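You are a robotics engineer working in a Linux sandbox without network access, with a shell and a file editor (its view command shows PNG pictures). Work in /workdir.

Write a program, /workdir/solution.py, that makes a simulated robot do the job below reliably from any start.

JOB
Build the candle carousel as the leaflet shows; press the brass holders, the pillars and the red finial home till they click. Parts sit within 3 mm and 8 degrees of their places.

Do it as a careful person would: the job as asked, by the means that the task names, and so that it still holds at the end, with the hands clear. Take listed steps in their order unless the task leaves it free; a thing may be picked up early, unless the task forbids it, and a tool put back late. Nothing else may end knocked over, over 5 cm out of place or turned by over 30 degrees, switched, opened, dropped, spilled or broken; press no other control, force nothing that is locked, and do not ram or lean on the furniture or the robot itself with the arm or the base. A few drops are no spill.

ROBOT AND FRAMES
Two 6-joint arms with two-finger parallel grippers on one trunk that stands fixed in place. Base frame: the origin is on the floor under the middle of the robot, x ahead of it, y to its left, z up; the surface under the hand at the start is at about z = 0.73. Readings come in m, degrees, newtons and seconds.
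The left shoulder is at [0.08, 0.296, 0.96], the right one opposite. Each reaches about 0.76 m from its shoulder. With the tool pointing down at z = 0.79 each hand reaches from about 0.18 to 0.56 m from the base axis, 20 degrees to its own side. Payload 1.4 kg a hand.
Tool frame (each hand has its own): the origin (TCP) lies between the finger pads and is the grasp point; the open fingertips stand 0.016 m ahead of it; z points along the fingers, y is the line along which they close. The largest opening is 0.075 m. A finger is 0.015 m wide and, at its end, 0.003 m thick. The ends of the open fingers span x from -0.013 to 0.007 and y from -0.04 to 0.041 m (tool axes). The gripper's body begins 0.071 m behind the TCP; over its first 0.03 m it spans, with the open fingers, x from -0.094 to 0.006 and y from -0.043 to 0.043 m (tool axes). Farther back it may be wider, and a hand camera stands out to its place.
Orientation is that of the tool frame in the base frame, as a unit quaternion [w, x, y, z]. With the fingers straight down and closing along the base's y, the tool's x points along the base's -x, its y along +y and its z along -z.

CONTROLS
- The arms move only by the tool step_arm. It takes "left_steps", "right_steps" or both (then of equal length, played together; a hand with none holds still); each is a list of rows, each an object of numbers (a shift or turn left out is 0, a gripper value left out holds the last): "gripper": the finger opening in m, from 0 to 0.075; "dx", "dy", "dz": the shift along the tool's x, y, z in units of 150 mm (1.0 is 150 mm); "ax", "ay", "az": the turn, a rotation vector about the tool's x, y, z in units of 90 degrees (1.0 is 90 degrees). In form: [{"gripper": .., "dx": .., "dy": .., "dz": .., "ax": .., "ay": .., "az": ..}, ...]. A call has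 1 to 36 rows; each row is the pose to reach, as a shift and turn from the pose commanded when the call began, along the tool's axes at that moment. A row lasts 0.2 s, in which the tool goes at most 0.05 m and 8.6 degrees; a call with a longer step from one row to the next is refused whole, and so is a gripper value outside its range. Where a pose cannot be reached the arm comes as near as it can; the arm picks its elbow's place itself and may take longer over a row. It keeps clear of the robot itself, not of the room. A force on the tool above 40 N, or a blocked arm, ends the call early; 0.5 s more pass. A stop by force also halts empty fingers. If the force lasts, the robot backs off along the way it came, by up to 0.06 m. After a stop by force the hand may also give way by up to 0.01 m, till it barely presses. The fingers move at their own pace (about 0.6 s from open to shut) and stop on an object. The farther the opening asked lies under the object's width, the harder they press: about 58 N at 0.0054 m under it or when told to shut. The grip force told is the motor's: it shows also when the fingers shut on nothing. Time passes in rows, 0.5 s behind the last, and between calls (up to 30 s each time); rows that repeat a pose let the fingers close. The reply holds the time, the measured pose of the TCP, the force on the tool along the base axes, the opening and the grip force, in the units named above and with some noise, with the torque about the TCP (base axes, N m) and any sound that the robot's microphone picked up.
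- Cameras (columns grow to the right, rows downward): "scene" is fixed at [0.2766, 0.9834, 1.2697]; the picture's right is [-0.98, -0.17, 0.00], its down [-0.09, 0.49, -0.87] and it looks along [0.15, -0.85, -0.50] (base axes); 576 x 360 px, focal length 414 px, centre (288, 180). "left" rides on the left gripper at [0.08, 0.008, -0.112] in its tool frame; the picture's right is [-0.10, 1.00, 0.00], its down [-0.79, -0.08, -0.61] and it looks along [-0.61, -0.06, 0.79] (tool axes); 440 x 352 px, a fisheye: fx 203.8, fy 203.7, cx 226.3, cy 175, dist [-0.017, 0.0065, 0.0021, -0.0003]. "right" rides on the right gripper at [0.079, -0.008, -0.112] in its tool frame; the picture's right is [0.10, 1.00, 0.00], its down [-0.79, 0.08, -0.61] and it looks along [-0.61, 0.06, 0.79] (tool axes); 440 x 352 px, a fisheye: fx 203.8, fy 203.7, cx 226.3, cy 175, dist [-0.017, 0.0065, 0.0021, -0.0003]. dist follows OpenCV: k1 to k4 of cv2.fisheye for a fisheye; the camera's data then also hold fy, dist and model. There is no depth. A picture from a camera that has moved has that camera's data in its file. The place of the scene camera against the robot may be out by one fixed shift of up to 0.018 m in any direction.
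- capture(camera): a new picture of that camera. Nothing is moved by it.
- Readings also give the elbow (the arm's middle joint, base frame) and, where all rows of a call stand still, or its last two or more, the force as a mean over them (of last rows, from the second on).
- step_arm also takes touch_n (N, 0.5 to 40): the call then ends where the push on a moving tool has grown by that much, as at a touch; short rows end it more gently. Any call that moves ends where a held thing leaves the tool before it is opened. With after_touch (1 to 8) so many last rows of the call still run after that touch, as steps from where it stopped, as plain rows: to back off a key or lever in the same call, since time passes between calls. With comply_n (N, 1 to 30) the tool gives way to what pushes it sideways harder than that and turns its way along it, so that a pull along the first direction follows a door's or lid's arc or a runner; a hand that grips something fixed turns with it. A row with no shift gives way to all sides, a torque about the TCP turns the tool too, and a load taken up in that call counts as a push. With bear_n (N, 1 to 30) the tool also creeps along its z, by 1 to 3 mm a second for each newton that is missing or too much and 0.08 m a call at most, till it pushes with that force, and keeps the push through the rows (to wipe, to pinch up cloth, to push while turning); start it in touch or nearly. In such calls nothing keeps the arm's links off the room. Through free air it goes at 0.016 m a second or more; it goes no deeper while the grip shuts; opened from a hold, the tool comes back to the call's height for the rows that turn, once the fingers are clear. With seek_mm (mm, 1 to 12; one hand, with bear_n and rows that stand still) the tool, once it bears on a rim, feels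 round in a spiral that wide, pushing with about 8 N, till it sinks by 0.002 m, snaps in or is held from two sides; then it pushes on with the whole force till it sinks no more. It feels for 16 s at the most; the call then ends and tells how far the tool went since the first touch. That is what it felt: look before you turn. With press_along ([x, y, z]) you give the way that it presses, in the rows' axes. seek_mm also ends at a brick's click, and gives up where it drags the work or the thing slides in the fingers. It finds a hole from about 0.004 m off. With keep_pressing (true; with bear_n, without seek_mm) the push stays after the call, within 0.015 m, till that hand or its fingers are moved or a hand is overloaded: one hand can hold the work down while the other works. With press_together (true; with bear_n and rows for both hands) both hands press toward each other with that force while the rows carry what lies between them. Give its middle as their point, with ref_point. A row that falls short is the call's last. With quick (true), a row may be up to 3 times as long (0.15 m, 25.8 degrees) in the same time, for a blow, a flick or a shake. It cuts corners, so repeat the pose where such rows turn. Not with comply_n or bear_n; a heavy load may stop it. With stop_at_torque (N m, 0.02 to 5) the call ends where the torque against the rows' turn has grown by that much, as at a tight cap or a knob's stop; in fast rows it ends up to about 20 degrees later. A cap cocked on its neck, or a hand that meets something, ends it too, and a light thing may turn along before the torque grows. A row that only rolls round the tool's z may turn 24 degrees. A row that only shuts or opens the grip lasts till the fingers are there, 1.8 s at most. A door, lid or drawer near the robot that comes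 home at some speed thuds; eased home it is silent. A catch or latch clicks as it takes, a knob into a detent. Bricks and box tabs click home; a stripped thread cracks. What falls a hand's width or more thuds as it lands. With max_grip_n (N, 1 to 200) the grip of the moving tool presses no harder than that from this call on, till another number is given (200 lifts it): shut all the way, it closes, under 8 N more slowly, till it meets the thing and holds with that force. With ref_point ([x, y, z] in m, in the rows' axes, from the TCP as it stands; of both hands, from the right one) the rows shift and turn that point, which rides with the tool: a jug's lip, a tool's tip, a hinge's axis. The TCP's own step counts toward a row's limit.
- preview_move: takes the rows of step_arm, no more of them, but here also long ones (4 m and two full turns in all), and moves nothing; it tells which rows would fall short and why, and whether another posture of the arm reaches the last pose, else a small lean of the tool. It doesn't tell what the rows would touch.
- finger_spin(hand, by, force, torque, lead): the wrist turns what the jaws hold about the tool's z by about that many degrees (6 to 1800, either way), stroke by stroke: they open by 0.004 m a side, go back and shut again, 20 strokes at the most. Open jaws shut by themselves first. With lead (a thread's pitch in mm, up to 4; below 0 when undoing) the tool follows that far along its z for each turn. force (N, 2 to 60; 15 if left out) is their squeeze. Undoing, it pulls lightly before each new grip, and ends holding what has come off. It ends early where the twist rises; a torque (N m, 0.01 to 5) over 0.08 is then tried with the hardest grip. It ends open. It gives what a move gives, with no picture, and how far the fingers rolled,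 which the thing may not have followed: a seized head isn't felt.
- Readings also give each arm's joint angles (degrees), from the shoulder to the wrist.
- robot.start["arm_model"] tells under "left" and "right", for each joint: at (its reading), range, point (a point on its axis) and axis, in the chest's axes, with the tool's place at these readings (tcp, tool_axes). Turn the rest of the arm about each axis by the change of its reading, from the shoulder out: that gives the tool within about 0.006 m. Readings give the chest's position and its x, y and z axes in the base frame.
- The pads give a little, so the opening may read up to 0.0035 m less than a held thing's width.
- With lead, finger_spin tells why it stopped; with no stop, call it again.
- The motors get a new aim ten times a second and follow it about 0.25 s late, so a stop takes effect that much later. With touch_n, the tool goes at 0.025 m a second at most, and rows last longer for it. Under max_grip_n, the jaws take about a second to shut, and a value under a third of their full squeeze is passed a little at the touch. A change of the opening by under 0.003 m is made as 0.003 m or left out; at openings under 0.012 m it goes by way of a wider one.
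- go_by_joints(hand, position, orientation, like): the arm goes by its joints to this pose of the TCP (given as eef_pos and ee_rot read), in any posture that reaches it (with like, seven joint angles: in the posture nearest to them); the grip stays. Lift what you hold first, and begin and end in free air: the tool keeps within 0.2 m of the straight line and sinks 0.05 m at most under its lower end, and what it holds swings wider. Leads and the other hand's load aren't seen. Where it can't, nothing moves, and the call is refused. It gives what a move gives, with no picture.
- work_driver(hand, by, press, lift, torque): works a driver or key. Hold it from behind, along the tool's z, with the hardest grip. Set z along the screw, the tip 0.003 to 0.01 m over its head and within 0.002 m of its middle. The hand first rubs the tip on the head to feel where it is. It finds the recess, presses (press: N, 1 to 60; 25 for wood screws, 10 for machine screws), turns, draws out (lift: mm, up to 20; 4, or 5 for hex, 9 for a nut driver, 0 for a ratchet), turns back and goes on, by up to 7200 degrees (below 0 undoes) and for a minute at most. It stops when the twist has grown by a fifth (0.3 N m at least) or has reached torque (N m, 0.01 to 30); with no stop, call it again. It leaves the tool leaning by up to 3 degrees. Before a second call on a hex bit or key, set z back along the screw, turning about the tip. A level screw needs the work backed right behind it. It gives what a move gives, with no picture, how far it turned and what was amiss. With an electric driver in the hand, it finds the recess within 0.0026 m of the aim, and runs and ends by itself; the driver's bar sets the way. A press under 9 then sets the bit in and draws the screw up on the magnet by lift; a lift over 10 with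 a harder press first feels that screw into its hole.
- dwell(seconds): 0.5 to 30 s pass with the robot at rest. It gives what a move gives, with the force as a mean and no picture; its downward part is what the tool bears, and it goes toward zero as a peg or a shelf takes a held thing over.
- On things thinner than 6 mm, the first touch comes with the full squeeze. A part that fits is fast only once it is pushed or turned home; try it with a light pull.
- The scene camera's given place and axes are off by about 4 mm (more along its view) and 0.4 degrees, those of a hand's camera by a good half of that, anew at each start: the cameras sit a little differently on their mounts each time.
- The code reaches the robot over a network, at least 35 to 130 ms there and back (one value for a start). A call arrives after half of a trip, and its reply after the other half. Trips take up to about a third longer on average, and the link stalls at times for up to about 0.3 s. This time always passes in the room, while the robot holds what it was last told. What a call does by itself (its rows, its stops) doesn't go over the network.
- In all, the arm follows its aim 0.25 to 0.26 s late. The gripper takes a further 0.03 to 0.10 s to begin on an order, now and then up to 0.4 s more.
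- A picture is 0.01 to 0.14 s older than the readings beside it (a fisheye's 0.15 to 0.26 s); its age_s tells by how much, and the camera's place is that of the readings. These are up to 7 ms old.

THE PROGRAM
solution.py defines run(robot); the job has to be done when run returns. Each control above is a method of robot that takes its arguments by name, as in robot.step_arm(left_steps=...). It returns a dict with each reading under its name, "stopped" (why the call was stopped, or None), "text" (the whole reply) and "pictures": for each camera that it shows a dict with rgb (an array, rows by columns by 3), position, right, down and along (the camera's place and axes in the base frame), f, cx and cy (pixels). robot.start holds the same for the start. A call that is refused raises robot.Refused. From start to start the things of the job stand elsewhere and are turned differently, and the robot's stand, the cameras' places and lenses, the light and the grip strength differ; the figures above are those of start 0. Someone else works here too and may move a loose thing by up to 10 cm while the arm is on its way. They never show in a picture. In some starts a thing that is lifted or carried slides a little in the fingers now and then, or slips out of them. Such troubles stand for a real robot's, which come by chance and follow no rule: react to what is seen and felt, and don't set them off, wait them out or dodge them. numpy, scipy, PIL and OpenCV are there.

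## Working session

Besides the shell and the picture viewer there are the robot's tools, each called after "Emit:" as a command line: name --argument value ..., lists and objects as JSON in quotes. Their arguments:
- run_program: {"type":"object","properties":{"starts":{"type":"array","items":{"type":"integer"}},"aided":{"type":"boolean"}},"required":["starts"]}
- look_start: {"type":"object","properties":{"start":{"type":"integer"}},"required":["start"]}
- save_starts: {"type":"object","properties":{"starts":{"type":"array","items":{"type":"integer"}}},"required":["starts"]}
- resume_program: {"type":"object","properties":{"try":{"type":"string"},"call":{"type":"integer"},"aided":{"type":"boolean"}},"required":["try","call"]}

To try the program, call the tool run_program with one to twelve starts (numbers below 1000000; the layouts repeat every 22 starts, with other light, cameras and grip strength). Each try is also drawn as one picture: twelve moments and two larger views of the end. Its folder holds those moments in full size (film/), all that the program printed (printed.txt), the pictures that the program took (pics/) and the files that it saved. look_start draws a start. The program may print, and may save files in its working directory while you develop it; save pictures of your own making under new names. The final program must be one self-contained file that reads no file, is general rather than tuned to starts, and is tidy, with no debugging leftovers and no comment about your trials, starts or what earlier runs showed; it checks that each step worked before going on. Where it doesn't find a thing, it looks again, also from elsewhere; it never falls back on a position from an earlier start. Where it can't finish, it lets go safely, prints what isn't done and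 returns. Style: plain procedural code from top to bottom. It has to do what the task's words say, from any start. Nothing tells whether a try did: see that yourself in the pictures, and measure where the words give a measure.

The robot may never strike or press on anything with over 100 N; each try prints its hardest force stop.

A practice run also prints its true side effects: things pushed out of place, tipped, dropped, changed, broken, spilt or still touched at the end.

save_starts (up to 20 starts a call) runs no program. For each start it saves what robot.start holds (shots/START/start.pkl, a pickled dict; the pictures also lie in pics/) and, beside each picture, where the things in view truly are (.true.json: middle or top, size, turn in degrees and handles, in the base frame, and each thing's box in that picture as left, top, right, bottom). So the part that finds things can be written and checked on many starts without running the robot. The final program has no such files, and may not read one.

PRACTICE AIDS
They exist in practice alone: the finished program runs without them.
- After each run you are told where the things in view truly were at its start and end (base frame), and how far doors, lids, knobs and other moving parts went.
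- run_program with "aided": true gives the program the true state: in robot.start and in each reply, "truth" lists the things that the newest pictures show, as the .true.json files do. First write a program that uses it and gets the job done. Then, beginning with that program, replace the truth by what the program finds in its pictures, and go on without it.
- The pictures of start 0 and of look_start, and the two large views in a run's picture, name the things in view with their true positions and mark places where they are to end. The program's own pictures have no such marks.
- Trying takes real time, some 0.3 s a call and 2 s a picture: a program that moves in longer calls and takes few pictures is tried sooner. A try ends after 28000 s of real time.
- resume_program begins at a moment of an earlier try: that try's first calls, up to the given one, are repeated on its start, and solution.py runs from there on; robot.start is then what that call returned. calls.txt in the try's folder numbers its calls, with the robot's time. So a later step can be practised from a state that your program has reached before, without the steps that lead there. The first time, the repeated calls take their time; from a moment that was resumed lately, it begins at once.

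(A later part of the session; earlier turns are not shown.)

```bash
cd /workdir && cat src/87_turn* src/90_run*; cat exp/debug.py exp/full.py; cat tmp/tv.sh
```

```text
# ---------------------------------------------------------------- turning the turntable

def azimuth(point):
    """Degrees about the spindle, from the side that faces the robot."""
    x, y = where('turntable')[:2, 3] - point[:2]
    return np.degrees(np.arctan2(y, x))


def strokes(wanted):
    """Ways to turn the turntable by its spindle, best first: the hand, its poses and the turn they give."""
    foot, yaws, found = where('turntable')[:3, 3], np.arange(-70, 71, 5) * np.sign(wanted), []
    for hand in SIDE:
        for lean in (25, 35, 45, 55):
            T = pointing(foot + UP * .133, yaws, lean) @ pose(-PAD + UP * .002)
            cost = strain(hand, 'turntable', T, .005)
            for count in range(2, min(int(round(abs(wanted) / 5)), 24) + 1):
                for first in range(len(yaws) - count):
                    worst = cost[first:first + count + 1].max()
                    if worst < 3:
                        found.append((worst - count / 8, hand, T[first:first + count + 1], 5 * count * np.sign(wanted)))
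    return [way[1:] for way in sorted(found, key=lambda way: way[0])]


def turn_spindle(robot, hand, T, turned):
    """One stroke: takes the spindle lightly at the first of the poses T and lets go at the last."""
    make_room(robot, hand)
    if not go(robot, hand, backed(T[0], .05), WIDE):
        return False
    follow_turntable([look(robot, hand, bare=True)])
    top = apply(where('turntable'), UP * .133) - where('turntable')[:3, 3]
    start = pose(.6 * top * [1, 1, 0]) @ T[0]
    glide(robot, hand, start, opening=.04)
    settle(robot, hand, PAD, apply(start, PAD), np.array([.0025, .0025, .004]), 2)
    grip(robot, hand, 0, 5)
    say('  spindle', hand, 'opening %.1f' % (ARM[hand]['opening'] * 1000), 'F', ARM[hand]['force'])  #D
    if holding(hand, 'turntable'):
        foot, before = pose(where('turntable')[:3, 3]), where(hand)
        arc = foot @ spin(2, np.radians(np.linspace(0, turned, len(T)))) @ inv(foot) @ before
        drive(robot, hand, ease(inverse(hand, arc), .008))
        put('turntable', where('turntable') @ spin(2, change(before, where(hand))[5]))
        say('  turned %.0f' % D(change(before, where(hand))[5]), 'miss', mm(change(arc[-1], where(hand))).round(1), 'F', ARM[hand]['force'])  #D
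    grip(robot, hand, .04)
    glide(robot, hand, backed(where(hand), .06), .014)
    grip(robot, hand, WIDE)
    follow_turntable([look(robot, hand, touched=True)])
    rekeep(1)  #D
    return True


def bring_hole(robot):
    """Turns the turntable until an empty hole faces the robot."""
    for _ in range(5):
        at = min([azimuth(seat_pose(seat)[:3, 3]) for seat in free_seats('fir')], key=abs)
        say('  hole at %.0f' % at)  #D
        if abs(at) < 20 or not any(turn_spindle(robot, *way) for way in strokes(-at)[:40:8]):
            return


# ---------------------------------------------------------------- the job

STEPS = {'holder': 4, 'pillar': 2, 'turntable': 1, 'fir': 3, 'candle': 4, 'crossbar': 1, 'fan': 1, 'finial': 1}
SPINDLE = 6  # mm from the mat to the seated spindle's foot


def free_seats(kind):
    """The seats for this kind of part that are still empty, the farthest from the robot first."""
    seats = {'holder': [('base', (x, y, 11.5)) for x, y in HOLDER_HOLES],
             'pillar': [('base', (x, y, 9)) for x, y in PILLAR_HOLES],
             'turntable': [('base', (0, 0, SPINDLE))],
             'fir': [('turntable', (float(x), float(y), 27)) for x, y in FIR_HOLES],
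             'candle': [('base', (x, y, 24.2)) for x, y in HOLDER_HOLES],
             'crossbar': [('base', (0, 0, 135))],
             'fan': [('turntable', (0, 0, 146))],
             'finial': [('turntable', (0, 0, 177))]}[kind]
    taken = [thing['seat'] for thing in WORLD.values() if thing['seated']]
    return sorted([seat for seat in seats if seat not in taken], key=lambda seat: seat_pose(seat)[0, 3] * (1 if kind == 'fir' else -1))


def seat_goals(kind, seat):
    """The poses in which a part may be put into its seat. The turntable may be turned; the crossbar may be rolled, to be within reach."""
    axis, degrees = {'turntable': (2, (-15, 0, 15, 30)), 'crossbar': (1, (0, -3, -6, -9))}.get(kind, (2, (0,)))
    return seat_pose(seat) @ spin(axis, np.radians(degrees))


def carry(robot, hand, name, seat, goals, detour):
    """Brings the held part to its seat, or to a rest from which it can be taken better."""
    thing = WORLD[name]
    for _ in range(4):
        if WORLD.get(name) is not thing or thing['parent'] != hand:
            return
        if not holding(hand, name):
            break
        make_room(robot, hand)
        square_up(name, where(hand))
        G = inv(thing['T'])[None]
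        if thing['seat']:
            cost, goal = seating(hand, name, G, goals)
            insert(robot, hand, name, seat, goal[0] if thing['kind'] == 'crossbar' and np.isfinite(cost[0]) else squared(name, seat, 0))
            continue
        cost, goal, final = choose(hand, name, G, goals, detour)
        if cost[0] > 7:
            cost, goal, final = choose(hand, name, G, goals, detours(name, goals))
        say('  carry', name, 'cost %.1f' % cost[0], 'to seat' if final[0] else 'to rest')  #D
        if not np.isfinite(cost[0]):
            break
        if final[0]:
            insert(robot, hand, name, seat, goal[0])
        elif not lay_down(robot, hand, name, goal[0]):
            detour = detours(name, goals)
    if WORLD.get(name) is thing and thing['parent'] == hand:
        if thing['seat']:
            leave(robot, hand, name, seat)
        else:
            put_away(robot, hand, name)


def put_away(robot, hand, name):
    """Lays a held part down wherever that is easiest: on one of its rests, else anyhow, else below the hand once that is clear of the base."""
    G = inv(WORLD[name]['T'])
    say('  put away', name, holding(hand, name))  #D
    for hold in (None, G, G) if holding(hand, name) else ():
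        cost, goals = laying(hand, name, G[None], free_rests(name, hold))
        for i in np.argsort(cost[0])[:3]:
            if holding(hand, name) and np.isfinite(cost[0, i]) and lay_down(robot, hand, name, goals[0, i]):
                return
    if holding(hand, name):
        any(go(robot, hand, pointing(in_kit(-80, SIDE[hand] * y, 150)[:3, 3], 0, 15)) for y in (260, 220, 300))
        Q = straight(hand, where(hand), raised(where(hand), TABLE - where(hand)[2, 3]), 100)
        free = np.cumprod((room(hand, Q, own_balls(hand), obstacles(hand)) > .001) & (leeway(Q) > 0)).sum()
        drive(robot, hand, ease(np.vstack([ARM[hand]['true'], Q[:free + 1]]), .008))
        let_go(robot, hand, name, None)
    lose(robot, name)


def advance(robot, kind):
    """One go at seating a part of this kind; tells whether there is a part to go on with."""
    checkpoint(kind)  #D
    loose = [name for name in PARTS if name.split()[0] == kind and not seated(name)]
    names = [name for name in loose if name in WORLD]
    if not names:
        survey(robot)
        return any(name in WORLD for name in loose)
    names = [name for name in names if WORLD[name]['seat']][:1] or names
    if kind == 'fir' and not WORLD[names[0]]['seat']:
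        bring_hole(robot)
    seat = WORLD[names[0]]['seat'] or free_seats(kind)[0]
    goals = seat_goals(kind, seat)
    cost, name = min((plan(name, goals)[0], name) for name in names)
    detour = detours(name, goals) if cost > 3.3 and not WORLD[name]['seat'] else None
    if detour is not None:
        cost, name = min((plan(name, goals, detour)[0], name) for name in names)
    say(kind.upper(), name, np.round(seat[1]), 'cost %.1f' % cost)  #D
    if np.isfinite(cost):
        hand = take(robot, name, goals, detour)
        if hand:
            carry(robot, hand, name, seat, goals, detour)
        return True
    for name in names:
        say('  no plan', name, rel(name))  #D
        WORLD[name]['boldness'] += 1
        if not look_closer(robot, name) and not WORLD[name]['seat']:
            lose(robot, name)
    return True


def assemble(robot):
    """Works on the first step of the leaflet that is not done, for as long as there is hope."""
    goes = {kind: 8 + 5 * count for kind, count in STEPS.items()}
    while kind := next((kind for kind in STEPS if free_seats(kind)), None):
        if goes[kind] <= 0:
            print(f'Not done: the {kind} step, and any after it that are still open.')
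            break
        goes[kind] -= 1 if advance(robot, kind) else 10
    for hand in SIDE:
        park(robot, hand)


def run(robot):
    wake(robot)
    views = [find_kit(robot, hand) for hand in SIDE]
    if not all(views):
        print('Not done: the kit was not found.')
        return
    survey(robot, views)
    assemble(robot)
import pickle,time,os
np.set_printoptions(precision=2,suppress=True,linewidth=200)
D=np.degrees; rad=np.radians
LOG=[]; NOW=dict(t=0,tag='',file=None,quiet=False)
def mm(x): return np.r_[x[:3]*1000,D(x[3:])]
def say(*a):
    if NOW['file']: print('%4.0f/%d'%(NOW['t'],len(LOG)),*a,file=NOW['file'],flush=True)
    elif not NOW['quiet']: print(*a)
def heard(hand,r):
    NOW['t']=r['time']; x=[l for l in r['text'].split('\n') if l.strip() and not l.startswith(('left_','right_','chest','time')) and 'joints allow' not in l and 'stops so far' not in l]
    if x or r['stopped']: say('   !!',hand,r['stopped'],x,'F',ARM[hand]['force'])
def keep(view,tag=''):
    slim={n:{k:v for k,v in t.items() if k!='views'}|{'views':[]} for n,t in WORLD.items()}
    LOG.append(dict(tag=tag,view={k:(v.astype(np.uint8) if k=='image' else v) for k,v in view.items() if k!='colours'},world=pickle.loads(pickle.dumps(slim)),arm=pickle.loads(pickle.dumps(ARM))))
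    if NOW['file'] and len(LOG)>3: flush(len(LOG)-4)
    return view
def flush(i):
    if LOG[i] is not None:
        with open('log.pkl','ab') as f: pickle.dump(LOG[i],f)
        LOG[i]=None
MOVES=[]
def record(hand,before,Q,reply):
    import sys
    f=sys._getframe(2); tags=[]
    while f and len(tags)<4: tags.append(f.f_code.co_name); f=f.f_back
    MOVES.append(dict(hand=hand,tags=tags,q0=before['q'],aim0=before['aim'],lag=before['lag'],sag=before['sag'],Q=Q,q1=ARM[hand]['q'],F=ARM[hand]['force'],stopped=reply['stopped'],t=reply['time'],load=[t['kind'] for t in WORLD.values() if t['parent']==hand]))
def rekeep(n):
    for l in LOG[-n:]:
        l['world']=pickle.loads(pickle.dumps({n:{k:v for k,v in t.items() if k!='views'}|{'views':[]} for n,t in WORLD.items()}))
        l['view']['T']=where(l['view']['hand'])@ARM[l['view']['hand']]['mount']
def dump():
    for i in range(len(LOG)): flush(i)
    pickle.dump(MOVES,open('moves.pkl','wb'))
cv2.setNumThreads(1)
_look=look
def look(robot,hand,bare=False,touched=False):
    T0=where(hand); b0=where('base'); v=keep(_look(robot,hand,bare,touched),hand); x=mm(change(T0,where(hand))); b=mm(change(b0,where('base')))[[0,1,5]]
    if v['fit']<.4 or norm(x[:3])>4 or norm(b)>1: say('   look',hand,'fit %.2f'%v['fit'],'innov',x.round(1),'base',b.round(1))
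    return v
def rel(name): 
    T=inv(where('kit'))@where(name); return '%s t%.0f h%.0f'%((T[:3,3]*1000).round(),angle(T[:3,2],UP),D(np.arctan2(T[1,2],T[0,2])))
def lean_of(G): return 'lean %.0f/%.0f at %s'%(D(np.arctan2(-G[2,0],-G[2,2])),D(np.arcsin(G[2,1])),(apply(G,PAD)*1000).round())
def offset_now(name): return offset(name,NOW['seat'])
def checkpoint(tag):
    if NOW['file']:
        w={n:dict(t,views=[{k:(x.astype(np.uint8) if k=='image' else x) for k,x in v.items() if k!='colours'} for v in t['views']]) for n,t in WORLD.items()}
        pickle.dump((w,ARM,RNG.bit_generator.state),open('state_%d.pkl'%NOW['calls'],'wb')); say('== call',NOW['calls'],tag)
def load_state(path):
    w,a,r=pickle.load(open(path,'rb')); WORLD.clear(); WORLD.update(w); ARM.update(a); RNG.bit_generator.state=r
    for t in WORLD.values():
        for v in t['views']:
            v['image']=v['image'].astype(np.float32); g=np.log(cv2.GaussianBlur(v['image'],(0,0),.6)+10); v['colours']=np.dstack([g[...,0]-g[...,1],g[...,1]-g[...,2],g.mean(2)])
class Counted:
    def __init__(s,r): s.r=r; s.start=r.start; s.Refused=r.Refused
    def __getattr__(s,k):
        def f(**kw):
            NOW['calls']+=1; return getattr(s.r,k)(**kw)
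        return f
NOW['calls']=0

def audit(views):
    out=[]
    for n,t in WORLD.items():
        if t['seated'] and t['kind'] not in ('holder','pillar'):
            total,area=cover(n,views,[evidence(v,(n,)) for v in views]); out.append('%s %.2f/%.0f'%(n.replace(' ',''),total/(area+30),area))
    if out: say('   audit',' '.join(out))
_run=run
RESUME=None
def run(robot):
    import traceback
    NOW['file']=open('trace.txt','w'); t=time.time(); robot=Counted(robot)
    try:
        if RESUME: load_state(RESUME); NOW['calls']=int(RESUME.split('_')[-1][:-4]); assemble(robot)
        else: _run(robot)
    except Exception: say(traceback.format_exc()); print(traceback.format_exc()[-600:])
    dump(); print('seated',sum(t['seated'] for t in WORLD.values()),'of 17; robot time %.0f'%NOW['t'],'cpu %.0f'%time.process_time(),'wall %.0f'%(time.time()-t))
#!/bin/bash
# tv.sh RUN START_PATTERN [END_PATTERN] [width]
f=$(ls -d /workdir/runs/$1* | head -1)/trace.txt
awk -v a="$2" -v b="${3:-ZZZZ}" '$0~b{if(f)exit} $0~a{f=1} f' $f | awk '/hardest press/{match($0,/so far: [0-9]+/); k=substr($0,RSTART,RLENGTH); if(k==last && $0!~/heard|force|block|left the/) next; last=k} {print}' | grep -v "== call\|audit\|look .* fit" | tr -s ' ' | cut -c1-${4:-125}
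```

```bash
cd /workdir && tmp/tv.sh 030_start82 CROSSBAR ZZZZ 170 | head -120; cat runs/030_start82/printed.txt | tail -20
```

```text
1651/232 CROSSBAR crossbar [ 0 0 135] cost 4.4
1651/232 plan crossbar [ 118. -240. 12.] t0 h0 cost 4.4 right lean 48/0 at [ 0. -69. 6.]
1651/232 no way for left [0.25 0.23 0.98] leeway 8 gaps [21.43 -7.37]
1673/232 !! left stopped in row 14 (left hand): the arm was blocked (arm near the other arm); the commanded pose is now the measured one ['stopped in row 14 (left hand): 
1693/233 examine crossbar 1 lead 0.61 t0:0.49+0.23
1700/234 at crossbar share 0.42 cover -0.57 [ 0.1 0.5 -0. 0.1 -0.6 -0. ] miss [ 5.35 -1.24 3.12]
1709/235 examine crossbar 1 lead 0.92 t6:0.86+0.12 t1:0.88+-0.01 t1:0.85+-0.02 t1:0.51+-0.88
1709/235 held crossbar opening 23.4 share 0.87 moved [ 4.8 -0. 4. -0.2 5.7 0.3] lean 56/1 at [ -0. -70. 1.]
1709/235 carry crossbar cost 2.8 to seat
1722/237 measure 0.86 off [-2.7 0.4 74.7] tilt [ 3.2 -3.5] F [-3. -1. -1.] TT [ 2.6 -1.6] yaw -2.0 open 23.4
1729/239 measure 0.79 off [ 8.4 -11. 58.5] tilt [-1.3 0. ] F [-0. -1. -1.] TT [ 2.7 -1.6] yaw -1.1 open 23.4
1738/239 aimed [1.6 0.6] from 5.9
1743/239 pushed 2 N reads [ 8.6 -9.5 33.6] F [-5. -3. -1.]
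1744/241 measure 0.78 off [ 7.7 -9.7 33.3] tilt [0.9 0.4] F [ 3. 3. -0.] TT [ 2. -2.6] yaw -0.8 open 23.4
1749/243 measure 0.80 off [ 4.8 -6.1 19.8] tilt [0.4 0.4] F [6. 4. 1.] TT [ 1.9 -2.6] yaw 0.2 open 23.4
1756/243 aimed [ 0.1 -0.3] from 0.3
1761/243 pushed 3 N reads [ 6.2 -5.2 11.7] F [-3. -1. 4.]
1763/245 measure 0.80 off [ 4.9 -4. 16.7] tilt [ 0.6 -0.3] F [4. 2. 1.] TT [ 2.1 -1.4] yaw 0.8 open 23.4
1767/247 measure 0.80 off [ 5.9 -4. 16.7] tilt [0.6 0.8] F [3. 1. 0.] TT [ 2.4 -2. ] yaw -0.4 open 23.4
1773/247 aimed [ 0. -0.1] from 0.7
1778/247 pushed 3 N reads [ 7.6 -5. 11.2] F [1. 0. 4.]
1779/249 measure 0.81 off [ 8.1 -3.9 16. ] tilt [0.1 0.8] F [ 3. 2. -0.] TT [ 2.8 -1.4] yaw -0.8 open 23.4
1784/251 measure 0.81 off [ 7.9 -3.7 23.7] tilt [0. 0.3] F [-3. -2. -0.] TT [ 2.7 -1.8] yaw -0.7 open 23.4
1790/251 aimed [ 0.2 -1. ] from 6.0
1796/251 pushed 3 N reads [ 5.7 -5.7 10.8] F [-1. 0. 6.]
1797/253 measure 0.81 off [ 6.6 -5.8 13.3] tilt [0.9 0.8] F [ 2. 1. -1.] TT [ 1.8 -2.5] yaw -1.1 open 23.4
1802/255 measure 0.82 off [ 0.7 0.9 14. ] tilt [-0.2 0.4] F [ 4. 2. -0.] TT [-0.6 -0.4] yaw 0.3 open 23.4
1808/255 aimed [-0. -0.2 0.4 -0.1] from 2.3
1813/255 pushed 3 N reads [ 1.2 0.8 11.4] F [-5. -2. 4.]
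1814/257 measure 0.83 off [ 1. 1.8 16.1] tilt [-0.1 0.3] F [ 4. 1. -1.] TT [-0.2 -0.1] yaw 0.3 open 23.4
1818/259 measure 0.82 off [-2.4 -0.5 17.7] tilt [0.7 0.5] F [ 5. 3. -1.] TT [-1.5 -0.4] yaw -0.3 open 23.4
1818/259 aimed [ 1.3 -0.5] from -0.4
1826/259 pushed 3 N reads [-2.7 -0.8 11. ] F [1. 1. 5.]
1827/261 measure 0.80 off [-2.6 0. 16. ] tilt [1. 0.2] F [3. 2. 0.] TT [-1.6 -0.1] yaw -0.3 open 23.4
1832/263 measure 0.82 off [-4.3 0.2 18.5] tilt [0.2 0.5] F [5. 2. 1.] TT [-2.3 -0.6] yaw -0.0 open 23.4
1841/263 aimed [ 0.2 -1. ] from 0.7
1846/263 pushed 3 N reads [-5. -1.9 10.9] F [-2. -1. 4.]
1847/265 measure 0.81 off [-3.7 -0.9 15.5] tilt [0.6 1. ] F [4. 2. 1.] TT [-2.8 -0.4] yaw -1.4 open 23.4
1851/267 measure 0.82 off [-5.2 -0.9 19.5] tilt [0.2 0.4] F [ 1. 1. -2.] TT [-3.6 -0.7] yaw -0.8 open 23.4
1861/267 aimed [0.8 1.2] from 1.8
1866/267 pushed 3 N reads [-6. 0.1 9.7] F [-4. -1. 4.]
1867/269 measure 0.81 off [-4.7 -0.2 15.3] tilt [-0.7 -0.4] F [1. 1. 0.] TT [-3.6 -0.8] yaw -0.0 open 23.4
1878/271 examine crossbar 2 lead 0.86 t1:0.85+0.02 t1:0.82+0.02 t1:0.82+0.02 t1:0.82+0.02
1878/271 measure 0.82 off [-5.5 1.7 16.1] tilt [-1.1 -0.4] F [ 0. 0. -2.] TT [-3.7 -0.9] yaw 0.6 open 23.4
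1884/273 measure 0.84 off [-6.2 -1.9 16.4] tilt [-3. 0.7] F [ 6. 2. -1.] TT [-3.9 -1.6] yaw -0.2 open 23.4
1894/273 aimed [1.9 0.5] from 1.8
1899/273 pushed 3 N reads [-5.3 -3. 9.9] F [-0. -0. 4.]
1900/275 measure 0.82 off [-4.6 -2.2 14.6] tilt [-4.8 0.7] F [ 2. 1. -0.] TT [-3.6 -1.7] yaw 0.7 open 23.4
1905/277 measure 0.86 off [ 0.3 -0.5 14.8] tilt [-3. 0.2] F [-4. -2. -0.] TT [-3.5 -1.8] yaw -0.2 open 23.4
1913/277 aimed [0.5 0.2 0.5 0.2] from 1.9
1918/277 pushed 3 N reads [ 0.6 1.2 11.9] F [-2. -2. 5.]
1920/279 measure 0.87 off [-0.9 1.1 15.9] tilt [-3.5 -1.4] F [ 2. 1. -0.] TT [-3.3 -0.8] yaw 1.5 open 23.4
1925/281 measure 0.86 off [-5. -0.3 15.7] tilt [-2.9 1. ] F [6. 2. 0.] TT [-3.7 -1.6] yaw -1.7 open 23.4
1934/281 aimed [1.6 1. ] from 3.7
1939/281 pushed 3 N reads [-5.4 -3.3 9.8] F [-1. -0. 4.]
1940/283 measure 0.83 off [-4.3 -2.7 14.5] tilt [-3.9 2.2] F [-0. -0. -0.] TT [-3.7 -2. ] yaw -0.8 open 23.4
1945/285 measure 0.85 off [-2.6 -1.4 14.9] tilt [-3.3 -0.3] F [-6. -3. -1.] TT [-3.5 -2.1] yaw 1.0 open 23.4
1954/285 aimed [0.7 0.1 0.6 0.1] from 3.3
1959/285 pushed 3 N reads [ 1.1 1.2 12.5] F [-1. -1. 5.]
1961/287 examine crossbar 2 lead 0.88 t4:0.86+0.03 t3:0.84+0.05 t4:0.85+0.03 t3:0.83+0.06
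1961/287 measure 0.84 off [ 3.1 2.9 14.7] tilt [-2.5 -0.7] F [ 0. -0. -0.] TT [-2.9 -1.8] yaw -1.3 open 23.4
1972/289 measure 0.81 off [-15. -6.2 58.8] tilt [-1.6 -1.4] F [ 2. 2. -0.] TT [-3. -2.1] yaw 1.0 open 23.4
1981/289 aimed [1.2 0.2] from 1.5
1986/289 pushed 2 N reads [-8.2 -5.1 52. ] F [-2. -0. 2.]
1987/291 measure 0.78 off [-3.4 -5.6 53.8] tilt [-3.4 -0.1] F [3. 1. 0.] TT [-2.9 -2.2] yaw -3.4 open 23.4
1992/293 measure 0.86 off [-8.7 3. 55.3] tilt [-5.1 -5.3] F [-4. -2. 2.] TT [-3.2 0.3] yaw 4.5 open 23.4
1997/295 measure 0.74 off [-10.6 0.1 60.9] tilt [-2.8 0. ] F [-1. -0. -2.] TT [-3.3 0.3] yaw 0.0 open 23.4
2003/295 aimed [-0.1 -0.3] from 3.0
2008/295 pushed 2 N reads [-9.8 2.2 52.2] F [-2. -2. 2.]
2009/297 measure 0.79 off [-3.7 1.2 55.4] tilt [-3. 1.2] F [-2. -1. -2.] TT [-3.2 0.6] yaw -4.3 open 23.4
2018/299 measure 0.76 off [-16.8 -1. 60.3] tilt [-2.5 -0.3] F [-7. -3. -2.] TT [-3.1 0.6] yaw 1.0 open 23.4
2025/299 aimed [-0.7 -1.3] from 3.2
2030/299 pushed 2 N reads [-9.1 -2.7 33.9] F [-2. -1. -1.]
2031/301 measure 0.76 off [-14.3 -4.7 28.8] tilt [-1.4 2.2] F [ 5. 2. -0.] TT [-2.5 0.9] yaw 1.7 open 23.4
2045/303 measure 0.77 off [-4.9 4.2 65.3] tilt [-3. 0.1] F [ 4. 1. -0.] TT [-2.3 0.9] yaw -3.1 open 23.4
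2054/303 aimed [-0.3 -0.1] from 1.2
2060/303 pushed 2 N reads [-4.9 6.9 50.8] F [3. 2. 5.]
2061/305 measure 0.76 off [-5.8 7.8 53.8] tilt [-2.1 -0.8] F [6. 3. 1.] TT [-2. 2.3] yaw -2.8 open 23.4
2066/307 measure 0.76 off [-5.9 10.9 53.9] tilt [-4.5 -4.2] F [-3. -3. 3.] TT [-1.6 3.3] yaw 2.6 open 23.4
2076/307 aimed [2.1 4.7] from 25.9
2081/307 pushed 3 N reads [ 5.1 13.3 17.7] F [ 5. 1. 10.]
2082/309 examine crossbar 2 lead 0.97 t25:0.84+0.25 t25:0.82+0.25 t25:0.82+0.25 t25:0.81+0.24
2082/309 measure 0.82 off [-6.3 5.6 37. ] tilt [ -6.7 -23.5] F [4. 2. 1.] TT [2.3 2.4] yaw 19.6 open 23.4
2100/311 examine crossbar 2 lead 0.55 t1:0.64+-0.17 t1:0.61+-0.17 t1:0.61+-0.17 t1:0.61+-0.17
2100/311 measure 0.61 off [-17.4 -7.8 11.6] tilt [-0.9 0.2] F [5. 3. 9.] TT [ 6.2 -7.5] yaw 2.4 open 23.4
2111/311 aimed [-0.8 4.8] from 3.9
2116/311 pushed 2 N reads [ 20.6 -15.6 55.1] F [-4. -4. 1.]
2118/313 BASE share 0.27 -> 0.54 [ 6.2 -1.1 -0. -0. 0. -6.8]
2118/313 examine crossbar 2 lead 0.51 t12:0.58+-0.14 t11:0.56+-0.15 t11:0.55+-0.15 t12:0.55+-0.14
2118/313 measure 0.56 off [ 9.1 -1.8 59.4] tilt [-11.1 2.2] F [-3. -2. -2.] TT [2.9 2.1] yaw 4.3 open 23.4
2131/315 examine crossbar 2 lead -0.20 t18:0.12+-0.63 t12:0.18+-0.78 t11:0.18+-0.79 t18:0.10+-0.71
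2131/315 examine crossbar 2 lead 0.61 t28:0.75+-0.35 t25:0.63+-0.35 t58:0.24+-0.55 t12:0.16+-0.64
2131/315 measure 0.75 off [-32.9 -40.8 -5.2] tilt [ 7.7 -25.4] F [-0. -0. 0.] TT [0.6 0.9] yaw -4.5 open 23.4
2142/315 aimed [-0.9 -0.5] from -2.0
2146/315 pushed 2 N reads [ 0.7 2.6 48.9] F [3. 2. 5.]
2147/317 measure 0.75 off [ 0.2 4.7 50.3] tilt [ -0. -38.2] F [-1. 1. -1.] TT [0.5 1.1] yaw -15.5 open 23.4
2161/317 !! right None ['right hand out of reach, approached as far as the arm can: row 17 (row 17: the arm would meet the other arm; short by 0.004 m and 3.0 degrees)'] 
2162/317 resume refused it found no way there; nothing moved
2162/319 examine crossbar 2 lead 0.18 t37:0.15+-0.40 t21:0.15+-0.41 t39:0.15+-0.41 t21:0.12+-0.45
2162/319 examine crossbar 2 lead 0.37 t47:0.65+-0.70 t47:0.61+-0.69 t49:0.54+-0.61 t50:0.52+-0.66
2162/319 measure 0.59 off [-10.7 -10.6 50. ] tilt [-15. -38.4] F [ 2. 4. 16.] TT [-3.8 -2.5] yaw -15.6 open 23.4
2170/319 !! right None ['right hand out of reach, approached as far as the arm can: row 1 (row 1: the arm would meet the other arm; short by 0.012 m and 0.0 degrees)'] F 
2171/319 resume refused it found no way there; nothing moved
2173/319 aimed [-12.4 -11. ] from 18.9
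2179/319 pushed 3 N reads [-23.1 -19.4 30.9] F [ 2. 9. 29.]
2180/321 examine crossbar 2 lead 0.37 t53:0.73+-0.71 t52:0.67+-0.69 t54:0.64+-0.73 t50:0.53+-0.68
2180/321 measure 0.71 off [-18.7 -16.4 49.8] tilt [-15.8 -43.4] F [-1. 4. 15.] TT [-4.4 -4.4] yaw -10.3 open 23.8
2188/321 !! right None ['right hand out of reach, approached as far as the arm can: row 20 (row 20: the arm would meet the other arm; short by 0.003 m and 1.0 degrees)'] 
2189/321 resume refused it found no way there; nothing moved
2189/323 measure 0.65 off [-18.3 -15.2 49.6] tilt [-15.3 -43.7] F [ 0. 6. 21.] TT [-4.9 -4.6] yaw -10.1 open 23.8
2192/323 !! right None ['the right forearm leant on something, up to 4 N'] F [ 0.3 6.3 28.7]
2198/323 !! right None ['the right forearm leant on something, up to 4 N'] F [-5.5 5.2 30.2]
2198/323 aimed [-15.4 -5.3] from 19.8
2203/323 !! right None ['the right forearm leant on something, up to 5 N'] F [ 0.5 6.5 29.4]
2203/323 pushed 3 N reads [-29.2 -15. 33.5] F [ 0. 6. 29.]
2204/325 examine crossbar 2 lead 0.35 t62:0.62+-0.55 t61:0.60+-0.56 t63:0.61+-0.58 t61:0.60+-0.56
2204/325 measure 0.60 off [-20. -14.3 50.2] tilt [-25.4 -44.2] F [-1. 4. 18.] TT [-5.6 -5. ] yaw -12.8 open 23.8
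2218/327 examine crossbar 2 lead 0.26 t63:0.60+-0.68 t63:0.58+-0.68 t63:0.57+-0.70 t62:0.35+-0.68
2218/327 measure 0.59 off [-21.1 -14.4 51. ] tilt [-26.7 -43.4] F [ 1. 3. 18.] TT [-6.1 -5. ] yaw -12.8 open 23.8
2237/327 !! right stopped in row 36 (right hand): the arm was blocked (hand on something outside); the commanded pose is now the measured one ['stopped in row 36 (right h
Not done: the crossbar step, and any after it that are still open.
seated 14 of 17; robot time 2765 cpu 528 wall 5862
```

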